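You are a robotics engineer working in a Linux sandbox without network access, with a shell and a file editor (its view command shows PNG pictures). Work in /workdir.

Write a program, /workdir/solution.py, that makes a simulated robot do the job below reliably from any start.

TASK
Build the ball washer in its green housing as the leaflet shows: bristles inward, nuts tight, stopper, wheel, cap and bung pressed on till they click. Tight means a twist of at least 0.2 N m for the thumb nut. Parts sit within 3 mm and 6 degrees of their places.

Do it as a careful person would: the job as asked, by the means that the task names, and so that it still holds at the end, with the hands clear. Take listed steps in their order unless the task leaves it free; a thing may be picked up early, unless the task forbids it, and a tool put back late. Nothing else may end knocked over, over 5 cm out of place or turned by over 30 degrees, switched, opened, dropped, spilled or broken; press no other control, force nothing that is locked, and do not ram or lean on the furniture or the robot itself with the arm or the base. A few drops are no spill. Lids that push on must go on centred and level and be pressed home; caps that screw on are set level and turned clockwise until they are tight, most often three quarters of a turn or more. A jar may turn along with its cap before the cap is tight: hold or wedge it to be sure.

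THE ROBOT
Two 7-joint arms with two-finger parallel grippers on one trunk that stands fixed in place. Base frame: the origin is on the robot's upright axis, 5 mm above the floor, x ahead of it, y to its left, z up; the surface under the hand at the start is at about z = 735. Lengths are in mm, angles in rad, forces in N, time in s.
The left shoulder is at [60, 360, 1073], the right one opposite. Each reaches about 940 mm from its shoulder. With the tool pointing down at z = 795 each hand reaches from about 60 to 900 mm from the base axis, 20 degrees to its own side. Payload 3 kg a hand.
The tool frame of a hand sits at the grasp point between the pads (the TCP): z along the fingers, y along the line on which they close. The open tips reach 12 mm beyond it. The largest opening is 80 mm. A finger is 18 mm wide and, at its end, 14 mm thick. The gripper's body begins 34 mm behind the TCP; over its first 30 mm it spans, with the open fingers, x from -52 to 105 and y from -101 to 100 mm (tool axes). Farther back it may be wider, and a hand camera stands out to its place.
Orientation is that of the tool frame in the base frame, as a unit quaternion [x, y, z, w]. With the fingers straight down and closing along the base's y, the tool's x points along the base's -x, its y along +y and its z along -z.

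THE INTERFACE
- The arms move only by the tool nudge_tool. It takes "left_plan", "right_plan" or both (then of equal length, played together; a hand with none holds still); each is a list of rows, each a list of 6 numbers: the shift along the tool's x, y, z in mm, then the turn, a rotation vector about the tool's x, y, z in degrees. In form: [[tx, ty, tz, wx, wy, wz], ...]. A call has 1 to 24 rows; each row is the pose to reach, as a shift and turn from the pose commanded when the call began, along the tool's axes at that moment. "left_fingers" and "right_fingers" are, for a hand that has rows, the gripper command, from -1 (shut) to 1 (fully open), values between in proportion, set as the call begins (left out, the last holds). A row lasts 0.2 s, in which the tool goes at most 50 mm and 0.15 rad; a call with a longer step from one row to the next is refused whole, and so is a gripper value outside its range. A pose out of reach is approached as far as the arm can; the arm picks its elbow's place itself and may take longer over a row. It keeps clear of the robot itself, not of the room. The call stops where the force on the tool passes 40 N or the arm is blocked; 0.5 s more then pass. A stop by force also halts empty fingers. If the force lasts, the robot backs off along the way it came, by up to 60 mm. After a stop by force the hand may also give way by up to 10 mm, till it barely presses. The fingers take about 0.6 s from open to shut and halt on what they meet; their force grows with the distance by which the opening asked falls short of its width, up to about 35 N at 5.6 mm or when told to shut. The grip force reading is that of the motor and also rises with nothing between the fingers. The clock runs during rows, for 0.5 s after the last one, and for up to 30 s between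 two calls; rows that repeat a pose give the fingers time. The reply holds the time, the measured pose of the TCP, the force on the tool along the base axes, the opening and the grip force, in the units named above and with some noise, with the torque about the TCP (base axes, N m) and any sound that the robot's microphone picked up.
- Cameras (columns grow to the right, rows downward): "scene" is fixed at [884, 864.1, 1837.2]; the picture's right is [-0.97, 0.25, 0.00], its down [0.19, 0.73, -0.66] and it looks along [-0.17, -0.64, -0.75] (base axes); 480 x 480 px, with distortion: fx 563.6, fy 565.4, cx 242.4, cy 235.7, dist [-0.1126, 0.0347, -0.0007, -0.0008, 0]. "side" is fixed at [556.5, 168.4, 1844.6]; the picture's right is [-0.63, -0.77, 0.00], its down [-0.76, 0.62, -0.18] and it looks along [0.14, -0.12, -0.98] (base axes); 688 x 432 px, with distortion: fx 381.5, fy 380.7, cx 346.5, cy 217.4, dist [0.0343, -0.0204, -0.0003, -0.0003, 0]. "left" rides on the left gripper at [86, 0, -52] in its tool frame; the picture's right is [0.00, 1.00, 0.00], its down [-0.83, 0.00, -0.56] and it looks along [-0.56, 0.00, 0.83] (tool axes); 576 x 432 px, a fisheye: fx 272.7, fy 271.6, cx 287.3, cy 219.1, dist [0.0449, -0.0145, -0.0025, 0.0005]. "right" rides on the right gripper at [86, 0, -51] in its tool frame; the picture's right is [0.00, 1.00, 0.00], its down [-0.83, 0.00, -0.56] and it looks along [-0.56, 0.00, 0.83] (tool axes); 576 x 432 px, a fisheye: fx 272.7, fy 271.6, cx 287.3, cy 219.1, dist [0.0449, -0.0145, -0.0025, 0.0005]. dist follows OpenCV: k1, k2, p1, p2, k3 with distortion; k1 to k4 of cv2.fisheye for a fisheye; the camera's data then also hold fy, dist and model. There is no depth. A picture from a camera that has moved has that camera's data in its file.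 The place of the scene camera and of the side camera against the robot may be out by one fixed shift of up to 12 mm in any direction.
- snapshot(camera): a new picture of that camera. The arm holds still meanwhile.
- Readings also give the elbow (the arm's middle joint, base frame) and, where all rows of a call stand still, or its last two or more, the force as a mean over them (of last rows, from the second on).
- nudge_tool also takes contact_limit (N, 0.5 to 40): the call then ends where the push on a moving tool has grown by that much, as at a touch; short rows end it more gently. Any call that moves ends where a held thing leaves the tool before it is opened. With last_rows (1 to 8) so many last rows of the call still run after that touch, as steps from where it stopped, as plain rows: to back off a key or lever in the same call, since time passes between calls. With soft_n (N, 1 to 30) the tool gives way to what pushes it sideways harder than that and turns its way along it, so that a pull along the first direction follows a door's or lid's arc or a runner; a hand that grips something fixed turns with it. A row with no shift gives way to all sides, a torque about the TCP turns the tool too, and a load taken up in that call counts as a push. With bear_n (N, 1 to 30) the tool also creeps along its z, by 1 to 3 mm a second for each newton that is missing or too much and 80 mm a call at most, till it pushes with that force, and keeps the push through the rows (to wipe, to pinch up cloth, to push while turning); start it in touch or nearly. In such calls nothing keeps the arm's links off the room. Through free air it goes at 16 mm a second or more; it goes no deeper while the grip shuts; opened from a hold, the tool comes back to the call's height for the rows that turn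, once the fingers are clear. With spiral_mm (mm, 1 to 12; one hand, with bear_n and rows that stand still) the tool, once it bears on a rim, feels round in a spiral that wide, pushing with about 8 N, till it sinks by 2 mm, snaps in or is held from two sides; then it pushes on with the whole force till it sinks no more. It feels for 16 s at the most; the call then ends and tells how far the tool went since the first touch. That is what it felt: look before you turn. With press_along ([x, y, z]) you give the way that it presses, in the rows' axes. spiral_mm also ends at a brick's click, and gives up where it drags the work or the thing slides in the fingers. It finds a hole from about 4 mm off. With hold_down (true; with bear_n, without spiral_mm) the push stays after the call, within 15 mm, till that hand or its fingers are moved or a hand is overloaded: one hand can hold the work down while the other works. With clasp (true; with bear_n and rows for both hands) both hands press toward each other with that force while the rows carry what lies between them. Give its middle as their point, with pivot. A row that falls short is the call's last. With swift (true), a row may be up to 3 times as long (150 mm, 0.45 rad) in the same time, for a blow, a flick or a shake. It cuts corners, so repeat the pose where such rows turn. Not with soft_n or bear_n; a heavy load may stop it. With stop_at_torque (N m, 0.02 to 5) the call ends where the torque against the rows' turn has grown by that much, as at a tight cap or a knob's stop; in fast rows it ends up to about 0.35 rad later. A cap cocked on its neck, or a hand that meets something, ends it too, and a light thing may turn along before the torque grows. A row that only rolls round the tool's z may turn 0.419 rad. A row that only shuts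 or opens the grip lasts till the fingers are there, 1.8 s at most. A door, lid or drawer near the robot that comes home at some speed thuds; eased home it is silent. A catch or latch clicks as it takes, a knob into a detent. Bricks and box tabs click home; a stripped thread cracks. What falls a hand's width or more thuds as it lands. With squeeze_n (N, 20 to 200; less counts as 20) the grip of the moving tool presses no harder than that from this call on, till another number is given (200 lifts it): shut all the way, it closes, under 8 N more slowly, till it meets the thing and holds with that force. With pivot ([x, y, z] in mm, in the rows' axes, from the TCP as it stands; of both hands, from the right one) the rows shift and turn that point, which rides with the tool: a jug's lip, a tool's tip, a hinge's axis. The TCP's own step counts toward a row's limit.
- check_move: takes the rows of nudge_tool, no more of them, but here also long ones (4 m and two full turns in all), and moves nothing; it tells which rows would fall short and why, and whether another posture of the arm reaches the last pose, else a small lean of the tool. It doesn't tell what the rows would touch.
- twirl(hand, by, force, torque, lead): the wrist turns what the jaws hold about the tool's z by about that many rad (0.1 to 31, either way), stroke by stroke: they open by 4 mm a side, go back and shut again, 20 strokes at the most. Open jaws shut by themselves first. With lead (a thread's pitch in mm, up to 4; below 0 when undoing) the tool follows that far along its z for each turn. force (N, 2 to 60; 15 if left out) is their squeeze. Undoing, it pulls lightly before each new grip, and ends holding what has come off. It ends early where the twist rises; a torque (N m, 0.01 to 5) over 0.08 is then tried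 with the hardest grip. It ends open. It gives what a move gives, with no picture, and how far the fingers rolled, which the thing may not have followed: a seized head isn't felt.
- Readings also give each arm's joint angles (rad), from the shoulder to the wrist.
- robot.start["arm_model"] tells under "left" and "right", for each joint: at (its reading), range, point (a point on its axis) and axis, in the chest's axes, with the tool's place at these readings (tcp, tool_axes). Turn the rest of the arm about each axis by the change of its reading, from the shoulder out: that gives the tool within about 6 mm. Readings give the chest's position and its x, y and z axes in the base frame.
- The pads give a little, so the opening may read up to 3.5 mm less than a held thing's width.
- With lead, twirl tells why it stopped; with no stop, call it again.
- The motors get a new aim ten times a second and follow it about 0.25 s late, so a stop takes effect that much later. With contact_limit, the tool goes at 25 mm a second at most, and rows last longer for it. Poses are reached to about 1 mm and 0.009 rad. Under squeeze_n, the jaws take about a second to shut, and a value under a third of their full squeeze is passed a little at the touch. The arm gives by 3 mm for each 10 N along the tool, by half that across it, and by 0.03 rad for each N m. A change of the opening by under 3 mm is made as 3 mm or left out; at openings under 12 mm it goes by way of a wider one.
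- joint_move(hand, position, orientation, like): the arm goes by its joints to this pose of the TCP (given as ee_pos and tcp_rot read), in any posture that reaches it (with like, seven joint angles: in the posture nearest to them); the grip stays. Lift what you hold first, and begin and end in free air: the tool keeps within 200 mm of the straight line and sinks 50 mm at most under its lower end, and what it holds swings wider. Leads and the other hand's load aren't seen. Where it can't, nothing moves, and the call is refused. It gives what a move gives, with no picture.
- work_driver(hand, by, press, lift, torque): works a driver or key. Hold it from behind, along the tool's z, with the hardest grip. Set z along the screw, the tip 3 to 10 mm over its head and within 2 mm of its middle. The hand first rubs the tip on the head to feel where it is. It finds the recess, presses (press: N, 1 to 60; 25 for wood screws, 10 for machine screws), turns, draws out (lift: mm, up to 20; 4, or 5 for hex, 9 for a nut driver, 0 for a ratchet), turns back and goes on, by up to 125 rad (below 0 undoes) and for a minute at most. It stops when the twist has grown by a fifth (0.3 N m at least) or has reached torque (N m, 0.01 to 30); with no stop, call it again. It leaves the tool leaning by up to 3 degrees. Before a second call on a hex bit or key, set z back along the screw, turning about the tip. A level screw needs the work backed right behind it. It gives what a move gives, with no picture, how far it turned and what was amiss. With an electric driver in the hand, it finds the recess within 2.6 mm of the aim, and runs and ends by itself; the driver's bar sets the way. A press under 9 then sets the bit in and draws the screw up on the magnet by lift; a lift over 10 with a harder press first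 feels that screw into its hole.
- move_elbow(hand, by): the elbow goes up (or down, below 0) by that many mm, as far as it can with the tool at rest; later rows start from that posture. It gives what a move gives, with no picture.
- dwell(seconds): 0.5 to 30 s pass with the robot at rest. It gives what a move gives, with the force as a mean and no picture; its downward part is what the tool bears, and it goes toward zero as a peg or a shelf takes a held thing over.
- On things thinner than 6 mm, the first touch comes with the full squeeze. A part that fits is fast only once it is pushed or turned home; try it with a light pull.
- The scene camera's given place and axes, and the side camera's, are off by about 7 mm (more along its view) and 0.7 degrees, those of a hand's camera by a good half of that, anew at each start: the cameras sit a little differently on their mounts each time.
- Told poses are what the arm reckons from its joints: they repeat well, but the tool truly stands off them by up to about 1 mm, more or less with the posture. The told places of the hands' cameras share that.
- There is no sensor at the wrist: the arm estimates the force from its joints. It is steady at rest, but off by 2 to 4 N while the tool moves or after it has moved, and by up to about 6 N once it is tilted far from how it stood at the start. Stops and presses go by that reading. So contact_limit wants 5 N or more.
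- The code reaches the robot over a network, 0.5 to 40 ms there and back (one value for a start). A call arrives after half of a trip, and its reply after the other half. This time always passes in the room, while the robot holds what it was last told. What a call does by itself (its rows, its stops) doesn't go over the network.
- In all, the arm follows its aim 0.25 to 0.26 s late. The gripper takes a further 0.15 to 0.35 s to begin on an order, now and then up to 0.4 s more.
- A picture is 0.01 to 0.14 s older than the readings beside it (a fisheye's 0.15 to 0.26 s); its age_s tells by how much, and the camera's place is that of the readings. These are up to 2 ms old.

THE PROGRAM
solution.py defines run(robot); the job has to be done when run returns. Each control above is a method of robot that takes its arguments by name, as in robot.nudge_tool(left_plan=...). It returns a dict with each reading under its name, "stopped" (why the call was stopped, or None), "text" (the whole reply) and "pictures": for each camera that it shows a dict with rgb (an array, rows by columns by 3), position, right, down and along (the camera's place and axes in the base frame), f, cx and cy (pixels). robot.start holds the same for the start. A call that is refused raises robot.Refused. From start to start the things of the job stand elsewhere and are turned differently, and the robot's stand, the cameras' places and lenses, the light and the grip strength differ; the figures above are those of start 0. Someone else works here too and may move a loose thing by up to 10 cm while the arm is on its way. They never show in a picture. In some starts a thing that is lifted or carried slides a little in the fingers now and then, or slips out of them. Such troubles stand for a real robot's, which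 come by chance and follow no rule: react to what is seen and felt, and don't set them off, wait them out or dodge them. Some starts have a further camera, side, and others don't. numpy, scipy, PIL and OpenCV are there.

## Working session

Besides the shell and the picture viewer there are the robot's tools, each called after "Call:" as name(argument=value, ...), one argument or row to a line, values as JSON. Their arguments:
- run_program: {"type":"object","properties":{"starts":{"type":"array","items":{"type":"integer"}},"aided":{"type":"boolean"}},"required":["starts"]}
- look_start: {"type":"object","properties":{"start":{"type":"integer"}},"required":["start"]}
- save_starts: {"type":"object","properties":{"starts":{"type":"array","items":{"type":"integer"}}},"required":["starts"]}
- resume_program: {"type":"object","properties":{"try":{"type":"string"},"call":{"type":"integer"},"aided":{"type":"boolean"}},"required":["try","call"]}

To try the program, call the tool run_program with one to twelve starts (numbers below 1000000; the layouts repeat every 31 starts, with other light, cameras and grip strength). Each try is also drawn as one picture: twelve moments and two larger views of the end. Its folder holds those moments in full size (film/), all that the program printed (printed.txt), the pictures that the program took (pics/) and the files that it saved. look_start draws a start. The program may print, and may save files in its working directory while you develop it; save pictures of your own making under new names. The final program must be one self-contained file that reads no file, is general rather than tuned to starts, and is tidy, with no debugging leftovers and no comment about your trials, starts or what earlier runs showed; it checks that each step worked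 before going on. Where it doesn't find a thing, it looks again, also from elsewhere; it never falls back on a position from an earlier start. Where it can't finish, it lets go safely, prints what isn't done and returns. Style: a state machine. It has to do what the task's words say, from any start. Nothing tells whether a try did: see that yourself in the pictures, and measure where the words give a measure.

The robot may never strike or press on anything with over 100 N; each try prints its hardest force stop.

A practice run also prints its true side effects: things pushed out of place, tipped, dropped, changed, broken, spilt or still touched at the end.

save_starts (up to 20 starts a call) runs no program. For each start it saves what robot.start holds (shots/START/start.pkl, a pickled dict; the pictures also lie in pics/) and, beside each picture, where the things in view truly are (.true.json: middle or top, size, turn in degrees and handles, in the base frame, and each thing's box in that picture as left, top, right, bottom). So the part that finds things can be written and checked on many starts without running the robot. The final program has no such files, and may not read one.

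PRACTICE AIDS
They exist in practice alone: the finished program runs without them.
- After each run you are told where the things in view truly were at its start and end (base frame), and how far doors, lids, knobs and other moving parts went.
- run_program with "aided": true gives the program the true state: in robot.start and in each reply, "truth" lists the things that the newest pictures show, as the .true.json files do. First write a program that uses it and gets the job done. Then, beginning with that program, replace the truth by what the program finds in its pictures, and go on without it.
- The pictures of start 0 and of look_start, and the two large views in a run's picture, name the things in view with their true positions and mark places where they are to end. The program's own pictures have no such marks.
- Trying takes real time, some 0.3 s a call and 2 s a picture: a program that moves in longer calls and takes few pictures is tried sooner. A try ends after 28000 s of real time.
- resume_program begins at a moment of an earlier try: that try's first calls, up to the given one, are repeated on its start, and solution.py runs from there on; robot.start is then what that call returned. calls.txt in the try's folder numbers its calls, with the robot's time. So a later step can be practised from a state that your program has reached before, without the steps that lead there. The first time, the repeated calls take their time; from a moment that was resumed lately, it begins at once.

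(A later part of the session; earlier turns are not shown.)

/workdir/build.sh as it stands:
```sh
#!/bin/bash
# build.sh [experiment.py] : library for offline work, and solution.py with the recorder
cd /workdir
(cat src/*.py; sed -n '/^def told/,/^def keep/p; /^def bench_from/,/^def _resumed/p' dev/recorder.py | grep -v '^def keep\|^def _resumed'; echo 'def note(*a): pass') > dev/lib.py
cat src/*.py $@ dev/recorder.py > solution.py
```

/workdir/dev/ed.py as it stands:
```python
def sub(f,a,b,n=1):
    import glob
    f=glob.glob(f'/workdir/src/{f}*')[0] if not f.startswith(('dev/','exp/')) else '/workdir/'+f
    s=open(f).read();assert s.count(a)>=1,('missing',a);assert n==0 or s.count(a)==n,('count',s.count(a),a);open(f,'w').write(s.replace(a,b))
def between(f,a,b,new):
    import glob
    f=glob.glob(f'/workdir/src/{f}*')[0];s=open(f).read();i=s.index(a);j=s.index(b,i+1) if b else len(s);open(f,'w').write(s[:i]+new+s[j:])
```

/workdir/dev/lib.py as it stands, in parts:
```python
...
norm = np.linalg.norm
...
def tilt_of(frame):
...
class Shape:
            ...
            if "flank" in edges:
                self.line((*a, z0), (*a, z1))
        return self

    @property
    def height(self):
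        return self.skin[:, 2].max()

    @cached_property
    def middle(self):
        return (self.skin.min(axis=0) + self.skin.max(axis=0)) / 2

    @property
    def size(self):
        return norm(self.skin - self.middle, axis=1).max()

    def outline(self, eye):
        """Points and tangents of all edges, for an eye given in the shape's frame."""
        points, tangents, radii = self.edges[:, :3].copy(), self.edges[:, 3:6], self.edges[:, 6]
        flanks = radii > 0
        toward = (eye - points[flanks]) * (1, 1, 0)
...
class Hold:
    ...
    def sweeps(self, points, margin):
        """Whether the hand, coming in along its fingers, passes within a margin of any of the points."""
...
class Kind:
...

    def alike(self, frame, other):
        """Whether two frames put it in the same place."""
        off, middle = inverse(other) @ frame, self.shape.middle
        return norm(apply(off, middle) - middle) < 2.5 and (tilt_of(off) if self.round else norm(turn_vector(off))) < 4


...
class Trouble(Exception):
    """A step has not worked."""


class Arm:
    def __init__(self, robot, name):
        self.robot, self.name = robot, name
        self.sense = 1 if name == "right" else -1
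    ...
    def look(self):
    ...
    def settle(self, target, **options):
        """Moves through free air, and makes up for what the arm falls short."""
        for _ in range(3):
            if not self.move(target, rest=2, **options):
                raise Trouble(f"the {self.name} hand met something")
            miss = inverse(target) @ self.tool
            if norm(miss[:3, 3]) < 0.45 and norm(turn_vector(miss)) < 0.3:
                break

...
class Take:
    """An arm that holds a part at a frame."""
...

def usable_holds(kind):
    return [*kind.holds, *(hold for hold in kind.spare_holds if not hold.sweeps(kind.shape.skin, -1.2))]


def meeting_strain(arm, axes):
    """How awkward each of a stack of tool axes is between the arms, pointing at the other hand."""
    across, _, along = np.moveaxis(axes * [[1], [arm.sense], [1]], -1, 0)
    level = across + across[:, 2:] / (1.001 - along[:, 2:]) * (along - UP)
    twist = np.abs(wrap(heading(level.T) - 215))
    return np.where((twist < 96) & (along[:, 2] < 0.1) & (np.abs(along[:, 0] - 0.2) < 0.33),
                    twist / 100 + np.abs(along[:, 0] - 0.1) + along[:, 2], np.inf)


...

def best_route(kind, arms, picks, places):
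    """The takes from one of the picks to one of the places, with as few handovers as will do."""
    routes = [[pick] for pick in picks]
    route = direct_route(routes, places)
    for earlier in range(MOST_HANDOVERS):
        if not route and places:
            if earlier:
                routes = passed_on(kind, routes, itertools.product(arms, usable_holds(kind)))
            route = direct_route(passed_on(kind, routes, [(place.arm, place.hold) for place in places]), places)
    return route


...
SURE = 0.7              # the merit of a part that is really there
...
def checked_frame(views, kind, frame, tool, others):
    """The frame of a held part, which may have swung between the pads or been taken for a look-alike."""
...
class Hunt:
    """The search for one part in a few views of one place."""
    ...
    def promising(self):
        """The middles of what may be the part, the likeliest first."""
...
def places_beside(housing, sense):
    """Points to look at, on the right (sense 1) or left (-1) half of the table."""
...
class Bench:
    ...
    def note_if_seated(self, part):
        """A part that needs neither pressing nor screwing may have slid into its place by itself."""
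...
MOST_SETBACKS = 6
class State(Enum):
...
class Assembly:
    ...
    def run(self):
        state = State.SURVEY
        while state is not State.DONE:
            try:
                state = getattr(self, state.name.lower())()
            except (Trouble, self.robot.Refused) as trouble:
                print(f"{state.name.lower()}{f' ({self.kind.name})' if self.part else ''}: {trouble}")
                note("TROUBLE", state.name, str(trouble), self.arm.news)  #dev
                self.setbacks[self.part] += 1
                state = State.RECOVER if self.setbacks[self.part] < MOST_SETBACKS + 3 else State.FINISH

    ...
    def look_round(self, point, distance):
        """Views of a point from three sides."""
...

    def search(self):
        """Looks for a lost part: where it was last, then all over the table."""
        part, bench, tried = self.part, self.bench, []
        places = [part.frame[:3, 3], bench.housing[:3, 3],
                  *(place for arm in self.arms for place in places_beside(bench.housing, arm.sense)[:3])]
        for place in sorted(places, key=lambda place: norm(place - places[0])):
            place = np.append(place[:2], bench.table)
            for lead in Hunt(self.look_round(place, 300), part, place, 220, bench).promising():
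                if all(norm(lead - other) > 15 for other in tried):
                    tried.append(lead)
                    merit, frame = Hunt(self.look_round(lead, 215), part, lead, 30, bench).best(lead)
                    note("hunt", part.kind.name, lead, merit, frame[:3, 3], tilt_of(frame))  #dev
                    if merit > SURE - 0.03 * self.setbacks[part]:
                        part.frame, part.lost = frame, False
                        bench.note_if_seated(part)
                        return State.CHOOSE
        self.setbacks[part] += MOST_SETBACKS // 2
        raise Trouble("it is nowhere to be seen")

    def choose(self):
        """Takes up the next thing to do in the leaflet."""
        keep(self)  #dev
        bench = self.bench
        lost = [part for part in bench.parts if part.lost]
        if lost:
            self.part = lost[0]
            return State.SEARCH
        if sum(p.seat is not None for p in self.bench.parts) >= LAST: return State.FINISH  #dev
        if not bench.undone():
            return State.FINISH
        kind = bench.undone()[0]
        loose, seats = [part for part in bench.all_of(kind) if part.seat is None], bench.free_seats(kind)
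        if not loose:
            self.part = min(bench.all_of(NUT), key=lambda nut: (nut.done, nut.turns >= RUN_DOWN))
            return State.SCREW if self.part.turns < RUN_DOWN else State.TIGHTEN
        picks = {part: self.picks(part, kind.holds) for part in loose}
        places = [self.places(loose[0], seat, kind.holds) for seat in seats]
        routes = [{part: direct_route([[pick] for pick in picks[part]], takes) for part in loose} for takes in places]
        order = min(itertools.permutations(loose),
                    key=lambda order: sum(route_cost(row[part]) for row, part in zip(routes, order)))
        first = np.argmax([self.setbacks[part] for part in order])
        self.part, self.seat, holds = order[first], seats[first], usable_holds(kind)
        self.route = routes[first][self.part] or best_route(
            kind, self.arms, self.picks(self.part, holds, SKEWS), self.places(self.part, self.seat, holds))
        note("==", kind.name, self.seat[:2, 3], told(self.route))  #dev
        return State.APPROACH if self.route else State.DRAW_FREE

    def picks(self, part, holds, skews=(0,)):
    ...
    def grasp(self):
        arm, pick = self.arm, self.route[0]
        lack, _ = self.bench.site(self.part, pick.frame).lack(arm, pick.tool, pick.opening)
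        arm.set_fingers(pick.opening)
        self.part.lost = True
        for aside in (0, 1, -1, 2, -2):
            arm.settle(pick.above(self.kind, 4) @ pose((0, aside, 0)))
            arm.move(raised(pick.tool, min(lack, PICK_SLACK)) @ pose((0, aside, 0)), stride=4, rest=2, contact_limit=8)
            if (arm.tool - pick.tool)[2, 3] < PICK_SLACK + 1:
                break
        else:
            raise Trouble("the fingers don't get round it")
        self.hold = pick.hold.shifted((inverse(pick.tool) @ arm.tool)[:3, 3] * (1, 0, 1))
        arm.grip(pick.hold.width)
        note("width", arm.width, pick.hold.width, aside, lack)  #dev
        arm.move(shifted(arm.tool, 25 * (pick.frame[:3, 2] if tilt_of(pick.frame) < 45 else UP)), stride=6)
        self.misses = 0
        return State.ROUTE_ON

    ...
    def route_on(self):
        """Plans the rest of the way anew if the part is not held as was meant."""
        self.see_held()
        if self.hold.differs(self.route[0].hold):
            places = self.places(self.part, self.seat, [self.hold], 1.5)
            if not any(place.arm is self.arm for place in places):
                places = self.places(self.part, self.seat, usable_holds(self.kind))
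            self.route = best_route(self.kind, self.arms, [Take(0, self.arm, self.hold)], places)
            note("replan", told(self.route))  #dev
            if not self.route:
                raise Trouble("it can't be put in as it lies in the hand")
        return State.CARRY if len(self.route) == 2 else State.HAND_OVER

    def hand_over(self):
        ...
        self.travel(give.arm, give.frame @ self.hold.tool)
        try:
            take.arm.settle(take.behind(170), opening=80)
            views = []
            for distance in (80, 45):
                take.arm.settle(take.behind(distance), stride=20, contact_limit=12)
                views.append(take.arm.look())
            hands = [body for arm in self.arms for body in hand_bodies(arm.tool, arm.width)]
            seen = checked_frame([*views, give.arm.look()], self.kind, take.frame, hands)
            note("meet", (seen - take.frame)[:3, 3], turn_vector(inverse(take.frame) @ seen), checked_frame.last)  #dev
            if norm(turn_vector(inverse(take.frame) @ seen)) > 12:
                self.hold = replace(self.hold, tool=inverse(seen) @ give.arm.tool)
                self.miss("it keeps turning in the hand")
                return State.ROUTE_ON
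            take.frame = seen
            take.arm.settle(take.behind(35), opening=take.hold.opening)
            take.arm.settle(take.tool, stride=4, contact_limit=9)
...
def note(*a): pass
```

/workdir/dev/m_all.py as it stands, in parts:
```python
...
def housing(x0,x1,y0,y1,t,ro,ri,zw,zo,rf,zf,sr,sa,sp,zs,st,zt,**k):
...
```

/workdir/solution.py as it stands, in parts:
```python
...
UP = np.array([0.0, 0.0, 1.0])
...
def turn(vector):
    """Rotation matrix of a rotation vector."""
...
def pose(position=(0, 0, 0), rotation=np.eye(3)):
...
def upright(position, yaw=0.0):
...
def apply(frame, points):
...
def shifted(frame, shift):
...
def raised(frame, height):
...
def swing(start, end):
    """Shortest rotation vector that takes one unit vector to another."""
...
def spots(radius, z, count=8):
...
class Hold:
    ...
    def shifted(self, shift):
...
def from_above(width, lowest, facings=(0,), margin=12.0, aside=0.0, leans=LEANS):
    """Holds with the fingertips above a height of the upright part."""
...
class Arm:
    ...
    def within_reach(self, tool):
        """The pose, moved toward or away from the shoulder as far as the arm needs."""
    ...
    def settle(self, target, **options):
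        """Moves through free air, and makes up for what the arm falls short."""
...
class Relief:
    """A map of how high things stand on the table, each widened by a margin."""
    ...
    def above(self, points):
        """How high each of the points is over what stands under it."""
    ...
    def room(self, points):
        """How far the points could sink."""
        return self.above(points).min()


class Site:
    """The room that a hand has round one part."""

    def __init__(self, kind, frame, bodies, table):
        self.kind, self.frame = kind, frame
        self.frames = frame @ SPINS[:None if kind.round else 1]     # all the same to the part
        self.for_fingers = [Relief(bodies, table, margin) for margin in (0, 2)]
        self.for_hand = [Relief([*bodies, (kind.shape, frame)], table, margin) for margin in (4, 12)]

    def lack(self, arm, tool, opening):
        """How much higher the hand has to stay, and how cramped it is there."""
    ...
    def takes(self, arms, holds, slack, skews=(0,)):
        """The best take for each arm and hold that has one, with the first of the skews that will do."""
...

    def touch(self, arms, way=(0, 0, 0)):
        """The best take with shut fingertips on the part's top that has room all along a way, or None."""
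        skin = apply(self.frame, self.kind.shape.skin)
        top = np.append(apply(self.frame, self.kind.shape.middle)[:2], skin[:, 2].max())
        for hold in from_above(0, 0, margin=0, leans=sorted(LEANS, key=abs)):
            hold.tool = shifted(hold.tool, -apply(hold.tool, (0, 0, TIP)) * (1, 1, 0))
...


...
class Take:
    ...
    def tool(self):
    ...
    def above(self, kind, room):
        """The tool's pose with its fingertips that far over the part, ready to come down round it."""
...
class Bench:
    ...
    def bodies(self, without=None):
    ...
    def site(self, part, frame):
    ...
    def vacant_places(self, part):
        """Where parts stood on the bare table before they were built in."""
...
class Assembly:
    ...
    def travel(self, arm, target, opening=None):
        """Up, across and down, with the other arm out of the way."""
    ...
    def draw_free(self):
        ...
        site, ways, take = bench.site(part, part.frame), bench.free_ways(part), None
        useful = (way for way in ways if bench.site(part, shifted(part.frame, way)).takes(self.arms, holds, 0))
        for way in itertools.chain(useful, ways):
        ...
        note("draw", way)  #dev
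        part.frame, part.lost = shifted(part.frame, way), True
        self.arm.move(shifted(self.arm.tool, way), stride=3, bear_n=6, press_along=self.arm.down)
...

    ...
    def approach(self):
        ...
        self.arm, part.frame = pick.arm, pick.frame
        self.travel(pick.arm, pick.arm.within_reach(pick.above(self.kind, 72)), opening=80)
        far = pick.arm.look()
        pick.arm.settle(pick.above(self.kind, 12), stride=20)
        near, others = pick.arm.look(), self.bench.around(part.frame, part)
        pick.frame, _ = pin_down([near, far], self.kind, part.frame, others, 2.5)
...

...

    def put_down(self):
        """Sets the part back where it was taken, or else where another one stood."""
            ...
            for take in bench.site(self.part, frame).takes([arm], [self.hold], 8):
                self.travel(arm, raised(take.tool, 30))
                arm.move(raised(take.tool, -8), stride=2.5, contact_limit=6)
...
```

```bash
cd /workdir && cat src/55_fallen.py src/60_bench.py dev/recorder.py exp/inject.py exp/cfg.py exp/last.py resume.sh notes.sh
```

```text
# ----------------------------------------------------------------------------------------------
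# Finding a part that has fallen, and may lie in any position
# ----------------------------------------------------------------------------------------------

FLIPS = [(0, 0, 0), (180, 0, 0), (0, 180, 0), (0, 0, 180)]
SURE = 0.7              # the merit of a part that is really there


def on_edges(views, kind, frames, others=()):
    return best_shift(views, kind.shape, frames, lattice(3, 1.5, (-3, -1.5, 0, 1.5, 3)), others)


def look_alikes(views, kind, frame, others):
    """A frame and those turned end for end, each fitted, with how well edges and bristles bear it out.

    One that explains fewer edges than another counts for less."""
    shape, found = kind.shape, []
    for flip in FLIPS[:2 if kind.round else 4]:
        variant, _ = on_edges(views, kind, [frame @ pose(shape.middle, turn(flip)) @ pose(-shape.middle)], others)
        variant = fit_free(views, kind, variant, others, (6, 4, 3, 2, 2))
        bristles = np.mean([view.bristle_contrast(shape, variant, others) for view in views])
        explained = np.log(1 + borne_out(views, shape, variant, others).sum())
        found.append((support(views, shape, variant, others) + bristles, explained, variant))
    most = max(explained for _, explained, _ in found)
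    return [(merit - 0.6 * (most - explained), variant) for merit, explained, variant in found]


def checked_frame(views, kind, frame, tool, others):
    """The frame of a held part, which may have swung between the pads or been taken for a look-alike."""
    swung = [moved(frame, np.append((0, 0, 0), angle * tool[:3, 1]), apply(tool, UP * 6)) for angle in range(-90, 91, 5)]
    merits, frames = zip(*look_alikes(views, kind, frame, others),
                         *look_alikes(views, kind, on_edges(views, kind, swung, others)[0], others))
    checked_frame.last = np.round(merits, 2).tolist()  #dev
    return frames[np.argmax(merits) if max(merits) > merits[0] + 0.15 else 0]


class Trace:
    """What one view says for and against a part, drawn on the plane of the table."""
    STEP = 2.0

    def __init__(self, view, kind, middle, reach, bench):
        points = middle + lattice(reach, self.STEP)
        self.eye, self.corner = view.camera[:3, 3], points[0]
        pixels = view.project(points)
        own, ground = (sample(view.mask(colour), pixels) for colour in (kind.colour, WOOD + GREEN))
        values = np.maximum(0.4 - 1.4 * ground, 2 * own - 1)
        for other, frame in bench.known():
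            if norm((frame[:3, 3] - middle)[:2]) < reach + 150 or other is LEAFLET:
                back = inverse(frame)
                behind = other.shape.hides(apply(back, points), apply(back, self.eye), 1.5)
                behind &= (own < 0.5) | (sample(view.mask(other.colour), pixels) > 0.5)
                values[behind] = np.minimum(values[behind], -0.1)
        side = int(np.sqrt(len(points)))
        values, unseen = np.float32(values).reshape(side, side), ~view.shows(points).reshape(side, side)
        patch = cv2.getStructuringElement(cv2.MORPH_ELLIPSE, (int(2.5 * kind.shape.size / self.STEP) | 1,) * 2)
        foreign, own = (cv2.morphologyEx(np.uint8((values > level) | unseen), cv2.MORPH_OPEN, patch) > 0
                        for level in (-0.3, 0.5))
        values[own | foreign & (values < 0.5)] = -0.5       # patches that are too large to be the part
        values[unseen] = 0
        self.map = cv2.GaussianBlur(values, (0, 0), 0.7)

    def cast(self, points):
        rays = points - self.eye
        return self.eye[:2] + rays[..., :2] * ((self.corner[2] - self.eye[2]) / rays[..., 2:])

    def at(self, shadows):
        return sample(self.map, (shadows - self.corner[:2]) / self.STEP)

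    def filled(self, clouds):
        """For clouds of points: how well each lies within the trace, and how much of it it covers."""
        shadows = self.cast(clouds)
        x, y = np.moveaxis(shadows - shadows.mean(axis=-2, keepdims=True), -1, 0) * (self.eye - clouds)[..., 2]
        return self.at(shadows).mean(axis=-1), np.sqrt(dot(x, x) * dot(y, y) - dot(x, y) ** 2)


class Hunt:
    """The search for one part in a few views of one place."""

    def __init__(self, views, part, middle, reach, bench):
        self.views, self.reach, self.bench = views, reach, bench
        self.kind = kind = part.kind
        self.middle = np.append(middle[:2], bench.table)
        self.size = kind.shape.size
        self.traces = [Trace(view, kind, self.middle, reach + self.size + 60, bench) for view in views]
        self.relief = Relief(bench.bodies(), bench.table, 0.0)
        self.haunts = [frame for frame in bench.haunts(part) if norm((frame[:3, 3] - middle)[:2]) < reach + self.size]
        self.random = np.random.default_rng(0)
        self.points = self.random.permutation(kind.shape.skin)[:100] - kind.shape.middle
        self.coloured = (self.points + kind.shape.middle)[:, 2] < kind.coloured

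    def leads(self, count):
        """The points at which all views show something of the part's colour."""
        feet = self.middle + lattice(self.reach, 4)
        points = (feet - UP * self.relief.above(feet)[:, None])[:, None] + UP * [[6], [16], [28]]
        scores = np.mean([trace.at(trace.cast(points + aside)) for trace in self.traces for aside in spots(5, 0, 5)], axis=0)
        leads = []
        while len(leads) < count and scores.max() > 0.1:
            leads.append(points.reshape(-1, 3)[np.argmax(scores)])
            scores[norm((feet - leads[-1])[:, :2], axis=1) < 15 + self.size] = 0
        return leads

    def cover(self, clouds):
        """How well clouds of points fill the traces, and rest on what is under them."""
        within, area = np.moveaxis([trace.filled(clouds[:, self.coloured]) for trace in self.traces], 1, 0)
        gap = self.relief.above(clouds)
        return ((within + 0.6 * np.log(area)).mean(axis=0) - (gap < -2).mean(axis=-1)
                - 0.02 * np.abs(np.maximum(gap.min(axis=-1), -10)))

    def swarm(self, lead):
        """Frames near a lead that cover the traces well: many random ones settle, and the worst drop out."""
        turns = Rotation.random(2000, self.random).as_matrix()
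        places = (lead - turns @ self.points[self.coloured].mean(axis=0)
                  + self.random.normal(size=(len(turns), 3)) * self.size * (0.4, 0.4, 0.15))
        scores = np.full(len(turns), -np.inf)
        for spread in np.geomspace(0.3, 0.02, 120):
            steps = self.random.normal(size=(2, len(turns), 3)) * spread
            new_turns, new_places = Rotation.from_rotvec(steps[0]).as_matrix() @ turns, places + steps[1] * self.size / 2
            new_scores = self.cover(self.points @ new_turns.transpose(0, 2, 1) + new_places[:, None])
            better = new_scores > scores + 0.012 * (new_places - places)[:, 2]
            turns[better], places[better], scores[better] = new_turns[better], new_places[better], new_scores[better]
            kept = np.argsort(-scores)[:max(200, int(0.95 * len(turns)))]
            turns, places, scores = turns[kept], places[kept], scores[kept]
        return [pose(place - axes @ self.kind.shape.middle, axes) for axes, place in zip(turns, places)]

    def likely(self, frames):
        """Those frames that lie best on edges, and differ in their slant."""
        chosen = []
        for frame, _ in sorted((on_edges(self.views, self.kind, [frame]) for frame in frames), key=lambda entry: -entry[1]):
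            if all(np.abs(dot(frame.T[:3], other.T[:3]))[2 * self.kind.round:].min() < 0.97 for other in chosen):
                chosen.append(frame)
        return chosen[:8]

    def variants(self, frame):
        """The fitted look-alikes of a frame, with their merits."""
        others = self.bench.around(frame)
        for merit, variant in look_alikes(self.views, self.kind, frame, others):
            cloud = apply(variant, self.points[self.coloured] + self.kind.shape.middle)
            colour = np.concatenate([trace.at(trace.cast(cloud))[view.shows(cloud, others)]
                                     for view, trace in zip(self.views, self.traces)])
            expected = any(self.kind.alike(variant, haunt) for haunt in self.haunts)
            if (self.kind is not RING or tilt_of(variant) < 90) and not self.bench.has_one(self.kind, variant):
                yield merit + 0.3 * colour.sum() / (len(cloud) * len(self.views)) + 0.2 * expected, variant

    def best(self, lead):
        """The merit and the frame of the likeliest way for the part to stand or lie near a lead."""
        frames = self.likely(self.swarm(lead))
        for height in {lead[2] - self.relief.above(lead), self.bench.table + self.kind.stands}:
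            frames += find(self.views, self.kind, np.append(lead[:2], height), self.size + 10)
        frames += [frame for frame in self.haunts if norm((frame[:3, 3] - lead)[:2]) < self.size + 20]
        found = [entry for frame in frames for entry in self.variants(frame)]
        for _, frame in sorted(found, key=lambda entry: -entry[0])[:3]:
            found += self.variants(frame)
        self.found = found  #dev
        merit, frame = max(found, key=lambda entry: entry[0], default=(0, frames[0]))
        if tilt_of(frame) * self.size < 110:
            frame = moved(frame, np.append((0, 0, 0), swing(frame[:3, 2], UP)), apply(frame, self.kind.shape.middle))
        sunk = -np.quantile(self.relief.above(apply(frame, self.kind.shape.skin)), 0.05)
        return merit, raised(frame, 0.7 * sunk if 0 < sunk < 3.5 else 0)

    def promising(self):
        """The middles of what may be the part, the likeliest first."""
        found = [*map(self.best, self.leads(4)), *(entry for frame in self.haunts for entry in self.variants(frame))]
        found.sort(key=lambda entry: -entry[0])
        return [apply(frame, self.kind.shape.middle) for merit, frame in found if merit > 0.6 * SURE]


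# ----------------------------------------------------------------------------------------------
# What is known of the things on the table
# ----------------------------------------------------------------------------------------------

TRAY_HOLES = {BUSH: (0, -47), GROOVE_BRUSH: (50, -40), POST: (50, 35)}      # from the cap's hole
HOLDER_HEIGHT = Shape(300.0).tube(900, 0, 18, edges="")                     # hides the feet of what stands in one


def places_beside(housing, sense):
    """Points to look at, on the right (sense 1) or left (-1) half of the table."""
    return apply(upright(housing[:3, 3], heading(housing[:3, 3])),
                 [(x, y * sense, 0) for x, y in ((-110, -190), (50, -250), (20, -400), (-90, -290))])


@dataclass(eq=False)
class Part:
    kind: Kind
    frame: np.ndarray
    lost: bool = False              # it has not been seen since it was at that frame
    taken_at: np.ndarray = None
    seat: np.ndarray = None         # set once it is built in
    turns: float = 0.0              # how far a nut has been screwed on
    done: bool = False


class Bench:
    def __init__(self, housing):
        self.housing = housing
        self.table = housing[2, 3]
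        self.fixtures = [(HOUSING, housing)]
        self.leaflet = []
        self.parts = []

    def known(self, without=None):
        return self.leaflet + [(part.kind, part.frame) for part in self.parts if part is not without and not part.lost]

    def bodies(self, without=None):
        return self.fixtures + [(kind.shape, frame) for kind, frame in self.known(without)]

    def around(self, frame, without=None):
        """The bodies that may hide something at a frame."""
        return [(shape, place) for shape, place in self.bodies(without)
                if shape is not LEAFLET.shape and norm((place - frame)[:2, 3]) < 210]

    def site(self, part, frame):
        return Site(part.kind, frame, self.bodies(part), self.table)

    def all_of(self, kind):
        return [part for part in self.parts if part.kind is kind]

    def free_seats(self, kind):
        return [seat for seat in STEPS[kind] if all(part.seat is not seat for part in self.parts)]

    def undone(self):
        return [kind for kind in STEPS if not all(part.done for part in self.all_of(kind))]

    def build_in(self, part, seat):
        part.frame, part.seat, part.lost, part.done = self.housing @ seat, seat, False, part.kind is not NUT

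    def note_if_seated(self, part):
        """A part that needs neither pressing nor screwing may have slid into its place by itself."""
        for seat in [] if part.kind.proud else self.free_seats(part.kind):
            if part.kind.alike(part.frame, self.housing @ seat):
                self.build_in(part, seat)

    def has_one(self, kind, frame):
        """Whether a part of that kind is known to be there already."""
        return any(other is kind and norm(apply(frame - place, kind.shape.middle)) < 11 for other, place in self.known())

    def haunts(self, part):
        """The frames at which a lost part is likelier to be than at any other."""
        seats = [self.housing @ raised(seat, part.kind.proud) for seat in self.free_seats(part.kind)]
        return [frame for frame in (part.frame, part.taken_at, *seats) if frame is not None]

    def meeting_point(self):
        x, y = self.housing[:2, 3] - polar(140, heading(self.housing[:3, 3]))[:2]
        return np.array([min(x, 610), np.clip(y, -120, 120), self.table + 250])

    def vacant_places(self, part):
        """Where parts stood on the bare table before they were built in."""
        return [upright((*other.taken_at[:2, 3], self.table), yaw) for other in self.parts
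                if other.seat is not None and other.taken_at is not None and other.taken_at[2, 3] < self.table + 2
                and other.kind.shape.size > 0.8 * part.kind.shape.size for yaw in (0, 120, 240)]

    def free_ways(self, part):
        """The shifts by which a part could be drawn; first those that touch least and end on open ground."""
        relief, skin = Relief(self.bodies(part), self.table, 0), apply(part.frame, part.kind.shape.skin)
        about = skin.mean(axis=0) + np.vstack([spots(radius, 0, 16) for radius in (15, 30, 45, 60, 100)])

        def overlap(way):
            shares = (relief.above(skin + spaced(0 * way, way, 5)[:, None]) < -2).mean(axis=1)
            return shares.max() - shares[0]

        ways = [way for length in (20, 45, 80) for way in spots(length, 0, 16) if overlap(way) < 0.15]
        return sorted(ways, key=lambda way: 200 * overlap(way) + 0.05 * norm(way) - relief.above(about + way).mean())

    def take_stock(self, views):
        """Finds the leaflet, the holders and the parts; what isn't found counts as lost."""
        behind = self.housing[:3, 3] + polar(260, heading(self.housing[:3, 3]))
        self.leaflet = [(LEAFLET, frame) for frame, _ in colour_guesses(views, LEAFLET, behind, 200, 1)]
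        for again, (kind, seats) in itertools.product((False, True), STEPS.items()):
            if len(self.all_of(kind)) < len(seats) and kind not in TRAY_HOLES:
                self.parts = [part for part in self.parts if part.kind is not kind]
                others = [(HOLDER_HEIGHT, self.housing)] * bool(kind.stands) + self.bodies() * again
                frames = find(views, kind, self.housing[:3, 3] + UP * kind.stands, 600, others, len(seats))
                self.parts += [Part(kind, frame) for frame in frames]
        self.find_rack()
        self.find_tray(views)
        self.parts += [Part(kind, self.housing, lost=True)
                       for kind, seats in STEPS.items() for _ in seats[len(self.all_of(kind)):]]

    def find_rack(self):
        brushes = self.all_of(STIFF_BRUSH) + self.all_of(SOFT_BRUSH)
        if len(brushes) > 2:
            feet = sorted((part.frame[:3, 3] for part in brushes), key=lambda foot: foot[1])
            yaw = heading(feet[-1] - feet[0]) - 90
            for part in brushes:
                part.frame = upright(part.frame[:3, 3], yaw)
                self.fixtures.append((RACK_SLOT, raised(part.frame, -part.kind.stands)))

    def find_tray(self, views):
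        for cap, bung in zip(self.all_of(CAP), self.all_of(BUNG)):
            tray = upright((*cap.frame[:2, 3], self.table), heading((bung.frame - cap.frame)[:3, 3]) - 90)
            self.fixtures.append((TRAY, tray))
            for kind, hole in TRAY_HOLES.items():
                guess = tray @ pose((*hole, kind.stands))
                frame, share = pin_down(nearest_views(views, guess[:3, 3]), kind, guess, [(TRAY, tray)])
                if share > 0.35:
                    self.parts.append(Part(kind, frame))



# ---- development recorder (not part of the final program) ----
import pickle as _pickle, traceback as _tb, time as _time
class _Rec:
    def __init__(s, r):
        s._r = r; s.start = r.start; s.Refused = r.Refused; s.log = [("start", {}, s._strip(r.start))]
    def _strip(s, rep):
        rep = dict(rep)
        rep["pictures"] = {k: {a: b for a, b in p.items() if a != "rgb"} for k, p in (rep.get("pictures") or {}).items()}
        return rep
    def __getattr__(s, name):
        def call(**kw):
            try: rep = getattr(s._r, name)(**kw)
            except s.Refused as e:
                s.log.append((name, kw, {"refused": str(e)})); raise
            s.log.append((name, kw, s._strip(rep))); return rep
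        return call
_run = run
_states = []
def note(*a):
    import sys
    A = sys._getframe(1).f_locals.get("self")
    if isinstance(A, Assembly) and A.part:
        _states.append(dict(call=len(_rec.log) - 1, tag=a[0], kind=A.kind.name, frame=A.part.frame, held=A.hold and inverse(A.hold.tool), goal=A.goal, tool=A.arm.tool))
    print(f"[{len(_rec.log)-1}]", *[np.round(x, 1 if np.ndim(x) else 2).tolist() if isinstance(x, (np.ndarray, float, np.floating)) else x for x in a], file=open("notes.txt", "a"), flush=True)
def truth_of(kind, frame):
    T = [t for t in _rec.log[-1][2].get("truth", []) if kind.name in t["name"]]
    if not T: return None
    t = min(T, key=lambda t: norm(t["centre"] - frame[:3, 3]))
    return t["foot_top_z"][0], t["yaw"], [c.get("tilt") for c in _rec.log[-1][2]["truth"] if "cover" in c["name"]]
_kept = []
def _named(cls): return {k: v for k, v in globals().items() if isinstance(v, cls)}
def told(route):
    return ">".join(f"{t.arm.name[0]}{t.hold.width:g}@{t.hold.tool[2,3]:.0f}/{np.degrees(np.arccos(np.clip(-t.hold.tool[2,2],-1,1))):.0f}" for t in route[::2]) + f" {route_cost(route):.1f}"
def keep(A):
    shapes = {id(v): k for k, v in _named(Shape).items()}
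    kinds = {id(v): k for k, v in _named(Kind).items()}
    _kept.append(dict(call=len(_rec.log) - 1 + (RESUME['call'] + 1 if 'RESUME' in globals() else 0), done=sum((p.seat is not None) + (p.done and p.kind is NUT) for p in A.bench.parts), mounts={a.name: a.mount.tolist() for a in A.arms},
        fixtures=[(shapes[id(k)], v.tolist()) for k, v in A.bench.fixtures], leaflet=[f.tolist() for _, f in A.bench.leaflet],
        parts=[(kinds[id(p.kind)], p.frame.tolist(), None if p.seat is None else [s is p.seat for s in STEPS[p.kind]].index(True), p.turns, p.done, p.lost, None if p.taken_at is None else p.taken_at.tolist()) for p in A.bench.parts]))
    _pickle.dump(_kept, open("kept.pkl", "wb"))
def bench_from(k):
    B = Bench(np.array(k["fixtures"][0][1]))
    B.fixtures = [(eval(n), np.array(v)) for n, v in k["fixtures"]]; B.leaflet = [(LEAFLET, np.array(f)) for f in k["leaflet"]]
    for n, f, s, turns, done, lost, taken in k["parts"]:
        B.parts.append(Part(eval(n), np.array(f), lost, taken and np.array(taken), None if s is None else STEPS[eval(n)][s], turns, done))
    return B
def _resumed(A):
    for a in A.arms: a.mount = np.array(RESUME["mounts"][a.name])
    A.bench = bench_from(RESUME)
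    return State.CHOOSE
def run(robot):
    global _rec
    _rec = _Rec(robot); t = _time.process_time()
    if "RESUME" in globals():
        _rec.start = robot.dwell(seconds=0.5); _rec.log[0] = ("start", {}, _rec._strip(_rec.start)); Assembly.survey = _resumed
    try: _run(_rec)
    except Exception:
        print(_tb.format_exc()[-400:]); note("crash", _tb.format_exc()[-600:])
        _rec.dwell(seconds=2)
        for c in ("left", "right", "scene"): _rec.snapshot(camera=c)
    finally:
        _pickle.dump(_rec.log, open("rec.pkl", "wb")); _pickle.dump(_kept, open("kept.pkl", "wb")); _pickle.dump(_states, open("states.pkl", "wb"))
        print("cpu", round(_time.process_time() - t), "calls", len(_rec.log))

_carry = Assembly.carry
_dropped = set()
def _carry_and_drop(self):
    rng = np.random.default_rng(int(abs(self.part.taken_at[:3, 3].sum()) * 1000)); arm = self.arm
    if self.part not in _dropped:
        _dropped.add(self.part)
        if rng.random() < DROP.get(self.kind.name, DROP.get("*", 0)):
            self.goal = self.route[-1].frame
            end = self.over_goal(self.kind.entry + 25); level = max(end[2, 3], self.bench.table + 114 + self.hold.tool[2, 3])
            top = arm.within_reach(raised(arm.tool, level - arm.tool[2, 3]))
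            way = arm.way(arm.tool, top, 30) + arm.way(top, arm.within_reach(raised(end, level - end[2, 3])), 30)
            cut = rng.integers(1, max(3, len(way) - 4))
            arm.follow(way[:cut]); arm.follow(way[cut:cut + 3], opening=arm.width + 10); note("INJECTED"); arm.set_fingers(0)
    return _carry(self)
Assembly.carry = _carry_and_drop
_finish = Assembly.finish
def _skip(self):
    if self.part and not self.arm.load and self.setbacks[self.part] >= MOST_SETBACKS and self.kind not in (COVER, ROTOR) and self.part in self.bench.parts:
        note("GIVEUP", self.kind.name); self.bench.parts.remove(self.part)
        if len(STEPS[self.kind]) > 1:
            free = self.bench.free_seats(self.kind)[:1]; STEPS[self.kind] = [s for s in STEPS[self.kind] if not any(s is f for f in free)]
        return State.CHOOSE
    return _finish(self)
Assembly.finish = _skip
_print = print
def print(*a, **k):
    if k or not str(a[0]).split(":")[0].endswith(")"): _print(*a, **k)
LAST=99
DROP={"*":0.6,"stiff brush":0.1,"soft brush":0.2,"thumb nut":0.35}
LAST=99
#!/bin/bash
# resume.sh run done last [extra.py]: builds solution.py to go on from the moment that many parts were done; prints the call
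cd /workdir
python - <<P
import pickle,glob
K=pickle.load(open(sorted(glob.glob('runs/*$1'))[-1]+'/kept.pkl','rb'))
k=[k for k in K if k['done']==$2][0]
open('exp/resume.py','w').write(f"from numpy import float64\nRESUME={k!r}\nLAST=$3\nSTOP_AT_NUT=False\n");print('call',k['call'])
P
./build.sh exp/resume.py $4
#!/bin/bash
# notes.sh run-suffix include-regex
for f in $(ls -d /workdir/runs/*$1*); do echo; echo -n "${f##*/}: "
grep -E "${2:-==|TROUBLE|hunt|meet|passed|replan|spiral|press|crash}" $f/notes.txt | sed -E 's/stopped in row [0-9]+ \((left|right) hand\): //g; s/\.0([],])/\1/g; s/, /,/g; s/ brush//' | cut -c1-${3:-130} | tr '\n' ' '; done; echo
```

```bash
cd /workdir && cp -r src /tmp/src_backup_$(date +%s) && cd dev && python - <<'E'
from ed import *
sub('70','checked_frame([*views, give.arm.look()], self.kind, take.frame, hands)','checked_frame([*views, give.arm.look()], self.kind, take.frame, give.arm.tool, hands)')
between('55','SURE = 0.7','\n\n\ndef on_edges','LIKELY, SURE = 0.5, 0.7     # merits of what is probably the part, and of what surely is')
sub('55','if merit > 0.6 * SURE]','if merit > 0.8 * LIKELY]')
between('70','    def search(self):','    def choose(self):','''    def sightings(self):
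        """What may be the lost part, with its merit: first about where it was, then all over the table."""
        part, bench, tried = self.part, self.bench, []
        places = [part.frame[:3, 3], bench.housing[:3, 3],
                  *(place for arm in self.arms for place in places_beside(bench.housing, arm.sense)[:3])]
        for place in sorted(places, key=lambda place: norm(place - places[0])):
            place = np.append(place[:2], bench.table)
            for lead in Hunt(self.look_round(place, 300), part, place, 220, bench).promising():
                if all(norm(lead - other) > 15 for other in tried):
                    tried.append(lead)
                    yield Hunt(self.look_round(lead, 215), part, lead, 30, bench).best(lead)

    def search(self):
        """Looks for a lost part."""
        best, found = LIKELY, None
        for merit, frame in self.sightings():
            note("hunt", self.kind.name, frame[:3, 3], merit, frame[:3, 3], tilt_of(frame))  #dev
            if merit > best:
                best, found = merit, frame
            if merit > SURE:
                break
        if found is None:
            self.setbacks[self.part] += MOST_SETBACKS // 2
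            raise Trouble("it is nowhere to be seen")
        self.part.frame, self.part.lost = found, False
        self.bench.note_if_seated(self.part)
        return State.CHOOSE

''')
# Blocked
sub('40','''    """A step has not worked."""
''','''    """A step has not worked."""


class Blocked(Trouble):
    """Something is in the way of the hand."""
''')
sub('40','raise Trouble(f"the {self.name} hand met something")','raise Blocked(f"the {self.name} hand met something")')
sub('70','raise Trouble("the fingers don\'t get round it")','raise Blocked("the fingers don\'t get round it")')
sub('70','''                self.setbacks[self.part] += 1
''','''                if isinstance(trouble, Blocked) and state in (State.APPROACH, State.GRASP, State.HAND_OVER):
                    self.part.shunned += (self.route[2 if state is State.HAND_OVER else 0].hold,)
                self.setbacks[self.part] += 1
''')
sub('60','''    done: bool = False
''','''    done: bool = False
    shunned: tuple = ()             # holds with which a hand did not get at it

    def holds(self, spare=True):
        return [hold for hold in (self.kind.usable_holds if spare else self.kind.holds)
                if all(map(hold.differs, self.shunned))]
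''')
between('50','def usable_holds(kind):','def meeting_strain','')
sub('20','''    def alike(self, frame, other):''','''    @cached_property
    def usable_holds(self):
        return [*self.holds, *(hold for hold in self.spare_holds if not hold.sweeps(self.shape.skin, -1.2))]

    def alike(self, frame, other):''')
sub('50','''def best_route(kind, arms, picks, places):
    """The takes from one of the picks to one of the places, with as few handovers as will do."""
    routes = [[pick] for pick in picks]
''','''def best_route(part, arms, picks, places):
    """The takes from one of the picks to one of the places, with as few handovers as will do."""
    kind, routes = part.kind, [[pick] for pick in picks]
''')
sub('50','itertools.product(arms, usable_holds(kind))','itertools.product(arms, part.holds())')
sub('70','picks = {part: self.picks(part, kind.holds) for part in loose}','picks = {part: self.picks(part, part.holds(spare=False)) for part in loose}')
sub('70','''        self.part, self.seat, holds = order[first], seats[first], usable_holds(kind)
        self.route = routes[first][self.part] or best_route(
            kind, self.arms,''','''        self.part, self.seat, holds = order[first], seats[first], order[first].holds()
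        self.route = routes[first][self.part] or best_route(
            self.part, self.arms,''')
sub('70','places = self.places(self.part, self.seat, usable_holds(self.kind))','places = self.places(self.part, self.seat, self.part.holds())')
sub('70','best_route(self.kind, self.arms, [Take(0','best_route(self.part, self.arms, [Take(0')
E
grep -n "usable_holds" /workdir/src/*.py /workdir/dev/*.py | grep -v lib.py; cat /workdir/dev/t_draw.py /workdir/dev/why.py /workdir/dev/t_h2.py
```

```text
/workdir/src/20_models.py:219:    def usable_holds(self):
/workdir/src/60_bench.py:28:        return [hold for hold in (self.kind.usable_holds if spare else self.kind.holds)
/workdir/src/70_machine.py:206:        part, bench, holds = self.part, self.bench, usable_holds(self.kind)
/workdir/dev/t_draw.py:6:    H=p.kind.usable_holds;S=B.site(p,p.frame);print(' picks',len(S.takes(ARMS,H,2,SKEWS)),round(time.time()-t,1))
/workdir/dev/t_route.py:23:    H=usable_holds(kind);places=site(B,p,B.housing@seat).takes(ARMS,H,kind.drop)
/workdir/dev/why.py:7:        for h in p.kind.usable_holds:
from why import *
import time
for a in sys.argv[1:]:
    run,c=a.split('@');B,p=why(run,int(c));t=time.time()
    p.frame=raised(p.frame,max(0,B.table-apply(p.frame,p.kind.shape.skin)[:,2].min()))
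    H=p.kind.usable_holds;S=B.site(p,p.frame);print(' picks',len(S.takes(ARMS,H,2,SKEWS)),round(time.time()-t,1))
    W=B.free_ways(p);print(' ways',len(W))
    for w in W:
        n=len(B.site(p,shifted(p.frame,w)).takes(ARMS,H,0))
        if n and S.touch(ARMS,w): print(' way',w.round(),n);break
    print(' time',round(time.time()-t,1))
from t_route import *
def why(run,call):
    k=[k for k in pickle.load(open(rundir(run)+'/kept.pkl','rb')) if k['call']==call][-1];B=bench_from(k)
    p=max((p for p in B.parts if p.seat is None),key=lambda p:(p.taken_at is not None,tilt_of(p.frame)));S=B.site(p,p.frame);rows=[]
    print(p.kind.name,'lowest',round(apply(p.frame,p.kind.shape.skin)[:,2].min()-B.table,1),'x axis',p.frame[:3,0].round(2))
    for arm in ARMS:
        for h in p.kind.usable_holds:
            for f in S.frames:
                t=f@h.tool
                if t[2,2]>-0.6: continue
                st=max(arm.strain(t[None])[0],arm.strain(raised(t,100)[None])[0])
                fg=np.vstack([apply(t@fr,FINGER_SKIN) for fr in finger_frames(h.opening)])
                a,b=0.8-S.for_fingers[0].room(fg),3-S.for_hand[0].room(arm.skin(t))
                rows.append((max(a,b)+(0 if np.isfinite(st) else 6),desc(Take(0,arm,h)),round(a,1),round(b,1),round(st,1)))
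    rows.sort();print([tuple(map(str,r[1:])) for r in rows[:6]].__repr__().replace("'",''))
    return B,p
if __name__=='__main__':
    for c in sys.argv[2:]: why(sys.argv[1],int(c))
from sv import *
import re,time
def cases(pattern):
    for run in sorted(glob.glob(f'/workdir/runs/{pattern}')):
        for l in open(run+'/notes.txt'):
            m=re.match(r'\[(\d+)\] hunt ([a-z ]+) (\[.*?\]) (\S+) (\[.*?\]) (\S+)',l)
            if m: yield run,int(m[1]),m[2],np.array(eval(m[3])),float(m[4])
def hunt_of(c):
    run,call,name,lead,old=c;B=kept(run,call-1);p=[p for p in B.parts if p.lost and p.kind.name==name][0]
    V=snaps(run,call-25,call)[-3:];return Hunt(V,p,lead,30,B),B,p,V
def work(c):
    H=hunt_of(c)[0];m,f=H.best(c[3]);return f"{c[0][-2:]}@{c[1]} {c[2][:3]} {c[4]}>{m:.2f} {tilt_of(f):.0f}".replace(', ',',')
if __name__=='__main__': print(' | '.join(mp.Pool(2).map(work,[c for c in cases(sys.argv[1]) if c[4]>0.48])))
```

```bash
cd /workdir/dev && python - <<'E'
from ed import *
sub('50','''        return self.above(points).min()
''','''        return self.above(points).min()

    def openness(self, point):
        """How high a point is, on the whole, over what stands round it."""
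        return self.above(point + np.vstack([spots(radius, 0, 16) for radius in (15, 30, 45, 60, 100)])).mean()
''')
sub('50','''        self.kind, self.frame = kind, frame
        self.frames''','''        self.kind, self.frame, self.table = kind, frame, table
        self.frames''')
between('50','    def touch(self','        for hold in from_above(0, 0','''    def is_easy(self, arms):
        return any(take.cost < 8 for take in self.takes(arms, self.kind.usable_holds, 0))

    def touch(self, arms, way=(0, 0, 0)):
        """The best take with shut fingertips on the part that has room all along a way, or None."""
        skin = apply(self.frame, self.kind.shape.skin)
        spot = 0.4 * skin.mean(axis=0) + 0.6 * skin[skin @ way >= np.quantile(skin @ way, 0.9)].mean(axis=0)
        top = spot - UP * Relief([(self.kind.shape, self.frame)], self.table, 8).above(spot)
''')
between('60','    def vacant_places(self','    def free_ways','''    def vacant_places(self, part):
        """Points of the table among those where parts were laid out, the most open first."""
        feet = [np.append((other.frame if other.taken_at is None else other.taken_at)[:2, 3], self.table)
                for other in self.parts]
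        places = [(first + second) / 2 for first, second in itertools.combinations_with_replacement(feet, 2)]
        return sorted(places, key=Relief(self.bodies(part), self.table, 0).openness, reverse=True)[:40:4]

''')
sub('60','''        about = skin.mean(axis=0) + np.vstack([spots(radius, 0, 16) for radius in (15, 30, 45, 60, 100)])
''','')
sub('60','- relief.above(about + way).mean())','- relief.openness(skin.mean(axis=0) + way))')
sub('70','''        part, bench, holds = self.part, self.bench, usable_holds(self.kind)
''','''        part, bench = self.part, self.bench
''')
sub('70','.takes(self.arms, holds, 0))','.is_easy(self.arms))')
sub('70','part.frame, part.lost = shifted(part.frame, way), True','part.frame, part.lost, part.shunned = shifted(part.frame, way), True, ()')
sub('70','''        self.travel(pick.arm, pick.arm.within_reach(pick.above(self.kind, 72)), opening=80)
        far = pick.arm.look()
        pick.arm.settle(pick.above(self.kind, 12), stride=20)
''','''        room = 12 + self.bench.site(part, part.frame).lack(pick.arm, pick.above(self.kind, 7), 80)[0]
        self.travel(pick.arm, pick.arm.within_reach(pick.above(self.kind, room + 60)), opening=80)
        far = pick.arm.look()
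        pick.arm.settle(pick.above(self.kind, room), stride=20)
''')
between('70','    def put_down(self):','                self.travel(arm, raised(take.tool, 30))','''    def resting_frames(self):
        """Where the held part could be set down: where it was taken, or else on open ground."""
        yield self.part.taken_at
        hanging = turn(swing(self.hold.tool[:3, 2], -UP))
        for axes, place, yaw in itertools.product((np.eye(3), hanging), self.bench.vacant_places(self.part),
                                                  range(0, 360, 90)):
            frame = upright(place, yaw) @ pose(0, axes)
            yield raised(frame, place[2] - apply(frame, self.kind.shape.skin)[:, 2].min())

    def put_down(self):
        arm, bench = self.arm, self.bench
        for frame in self.resting_frames():
            for take in bench.site(self.part, frame).takes([arm], [self.hold], 8):
''')
E
cd /workdir && ./build.sh exp/cfg.py exp/inject.py && python dev/names.py solution.py; cat dev/ov.py dev/sv.py dev/pv.py; ls dev
```

```text
undefined {'RESUME'}
unused ['_', '__getattr__', '__init__', 'approach', 'choose', 'draw_free', 'grasp', 'hand_over', 'insert', 'press', 'put_down', 'recover', 'release', 'route_on', 'screw', 'search', 'survey', 'tighten', 'verify']
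attrs ['_getframe', 'dwell', 'f_locals', 'format_exc', 'joint_move', 'move_elbow', 'nudge_tool', 'process_time', 'snapshot']
from ctx import *
def crop(v,point,half=60,size=300,shapes=(),mm=True):
    c=v.project(np.array(point)[None])[0]
    if mm: half=half*v.focal[0]/norm(v.camera[:3,3]-point)
    k=size/2/half;M=np.array([[-k,0,size/2+k*c[0]],[0,-k,size/2+k*c[1]]])
    im=gam(cv2.warpAffine(v.raw,M,(size,size),flags=cv2.INTER_CUBIC),0.85)
    for j,(s,f,o) in enumerate(shapes):
        for p in v.outline(s,f,o)[1]: cv2.circle(im,tuple(int(x+.5) for x in M@np.r_[p,1]),1,[(0,255,0),(255,0,255),(0,255,255)][j%3],-1)
    cv2.putText(im,str(v.call),(2,14),0,0.5,(0,255,255),1);return im
def kept(run,call):
    return bench_from([k for k in pickle.load(open(rundir(run)+'/kept.pkl','rb')) if k['call']<=call][-1])
def snaps(run,a,b):
    V=cviews(run,range(a,b+1))[0];return list(V.values())
from ov import *
import multiprocessing as mp
cv2.setNumThreads(1)
def survey_views(run):
    k=pickle.load(open(rundir(run)+'/kept.pkl','rb'))[0];V=snaps(run,3,k['call'])
    H=mounts_of(run)[1];V=V[-14:];return V[2:7]+V[9:],H
def truths(run,name,upto=130):
    P=[]
    for l in load_rec(run)[:upto]:
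        for t in l[2].get('truth',[]):
            if name in t['name'] and all(norm(np.subtract(t['centre'],p))>5 for p in P): P.append(np.array(t['centre']))
    return P
RUNS=[os.path.basename(r) for r in sorted(glob.glob('/workdir/runs/0[2-9][0-9]_*')) if os.path.basename(r)[:3]>='025' and os.path.exists(r+'/kept.pkl') and '026' not in r and pickle.load(open(r+'/kept.pkl','rb'))]
# pv.py run scale cols call... : pictures of a run by call number (turned upright), -c crop
import sys
from rec import *
a=sys.argv[1:];crop=None
if a[0]=='-c': crop=list(map(int,a[1].split(',')));a=a[2:]
L=load_rec(a[0]);sc=float(a[1]);T=[]
idx=[]
for t in a[3:]:
    if '-' in t: x,y=map(int,t.split('-'));idx+=[i for i in range(x,min(y+1,len(L))) if L[i][0]=='snapshot']
    else: idx.append(max(i for i in range(int(t)+1) if L[i][0]=='snapshot'))
for i in idx:
    im=np.asarray(Image.open(list(L[i][2]['pictures'].values())[0]['file']).convert('RGB'))[::-1,::-1]
    if crop: im=im[crop[1]:crop[3],crop[0]:crop[2]]
    im=gam(cv2.resize(im,None,fx=sc,fy=sc,interpolation=cv2.INTER_AREA if sc<1 else cv2.INTER_CUBIC),0.8)
    cv2.putText(im,str(i),(2,14),0,0.5,(0,255,255),1);T.append(im)
show(tile(T,min(int(a[2]),len(T))))
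base0.py
cal005.pkl
cal_all.pkl
cal_all2.pkl
calls.py
ctx.py
dd.py
drops.py
ed.py
fk.py
geo.py
hunt.pkl
inserts.py
lib.py
logview.py
m_all.py
m_all2.py
m_col.py
m_h2.py
m_housing.py
m_parts.py
m_side.py
meas.py
mont.py
names.py
ov.py
parts_all.pkl
pv.py
rec.py
recorder.py
show_start.py
sift005.pkl
sift_cal.py
slides.py
slips.py
src_v1
stands.py
stats.py
story.py
sv.py
t1.py
t2.py
t_draw.py
t_find.py
t_h2.py
t_held.py
t_hunt.py
t_leaf.py
t_leaf2.py
t_nut.py
t_plan.py
t_route.py
util.py
why.py
worlds.pkl
```

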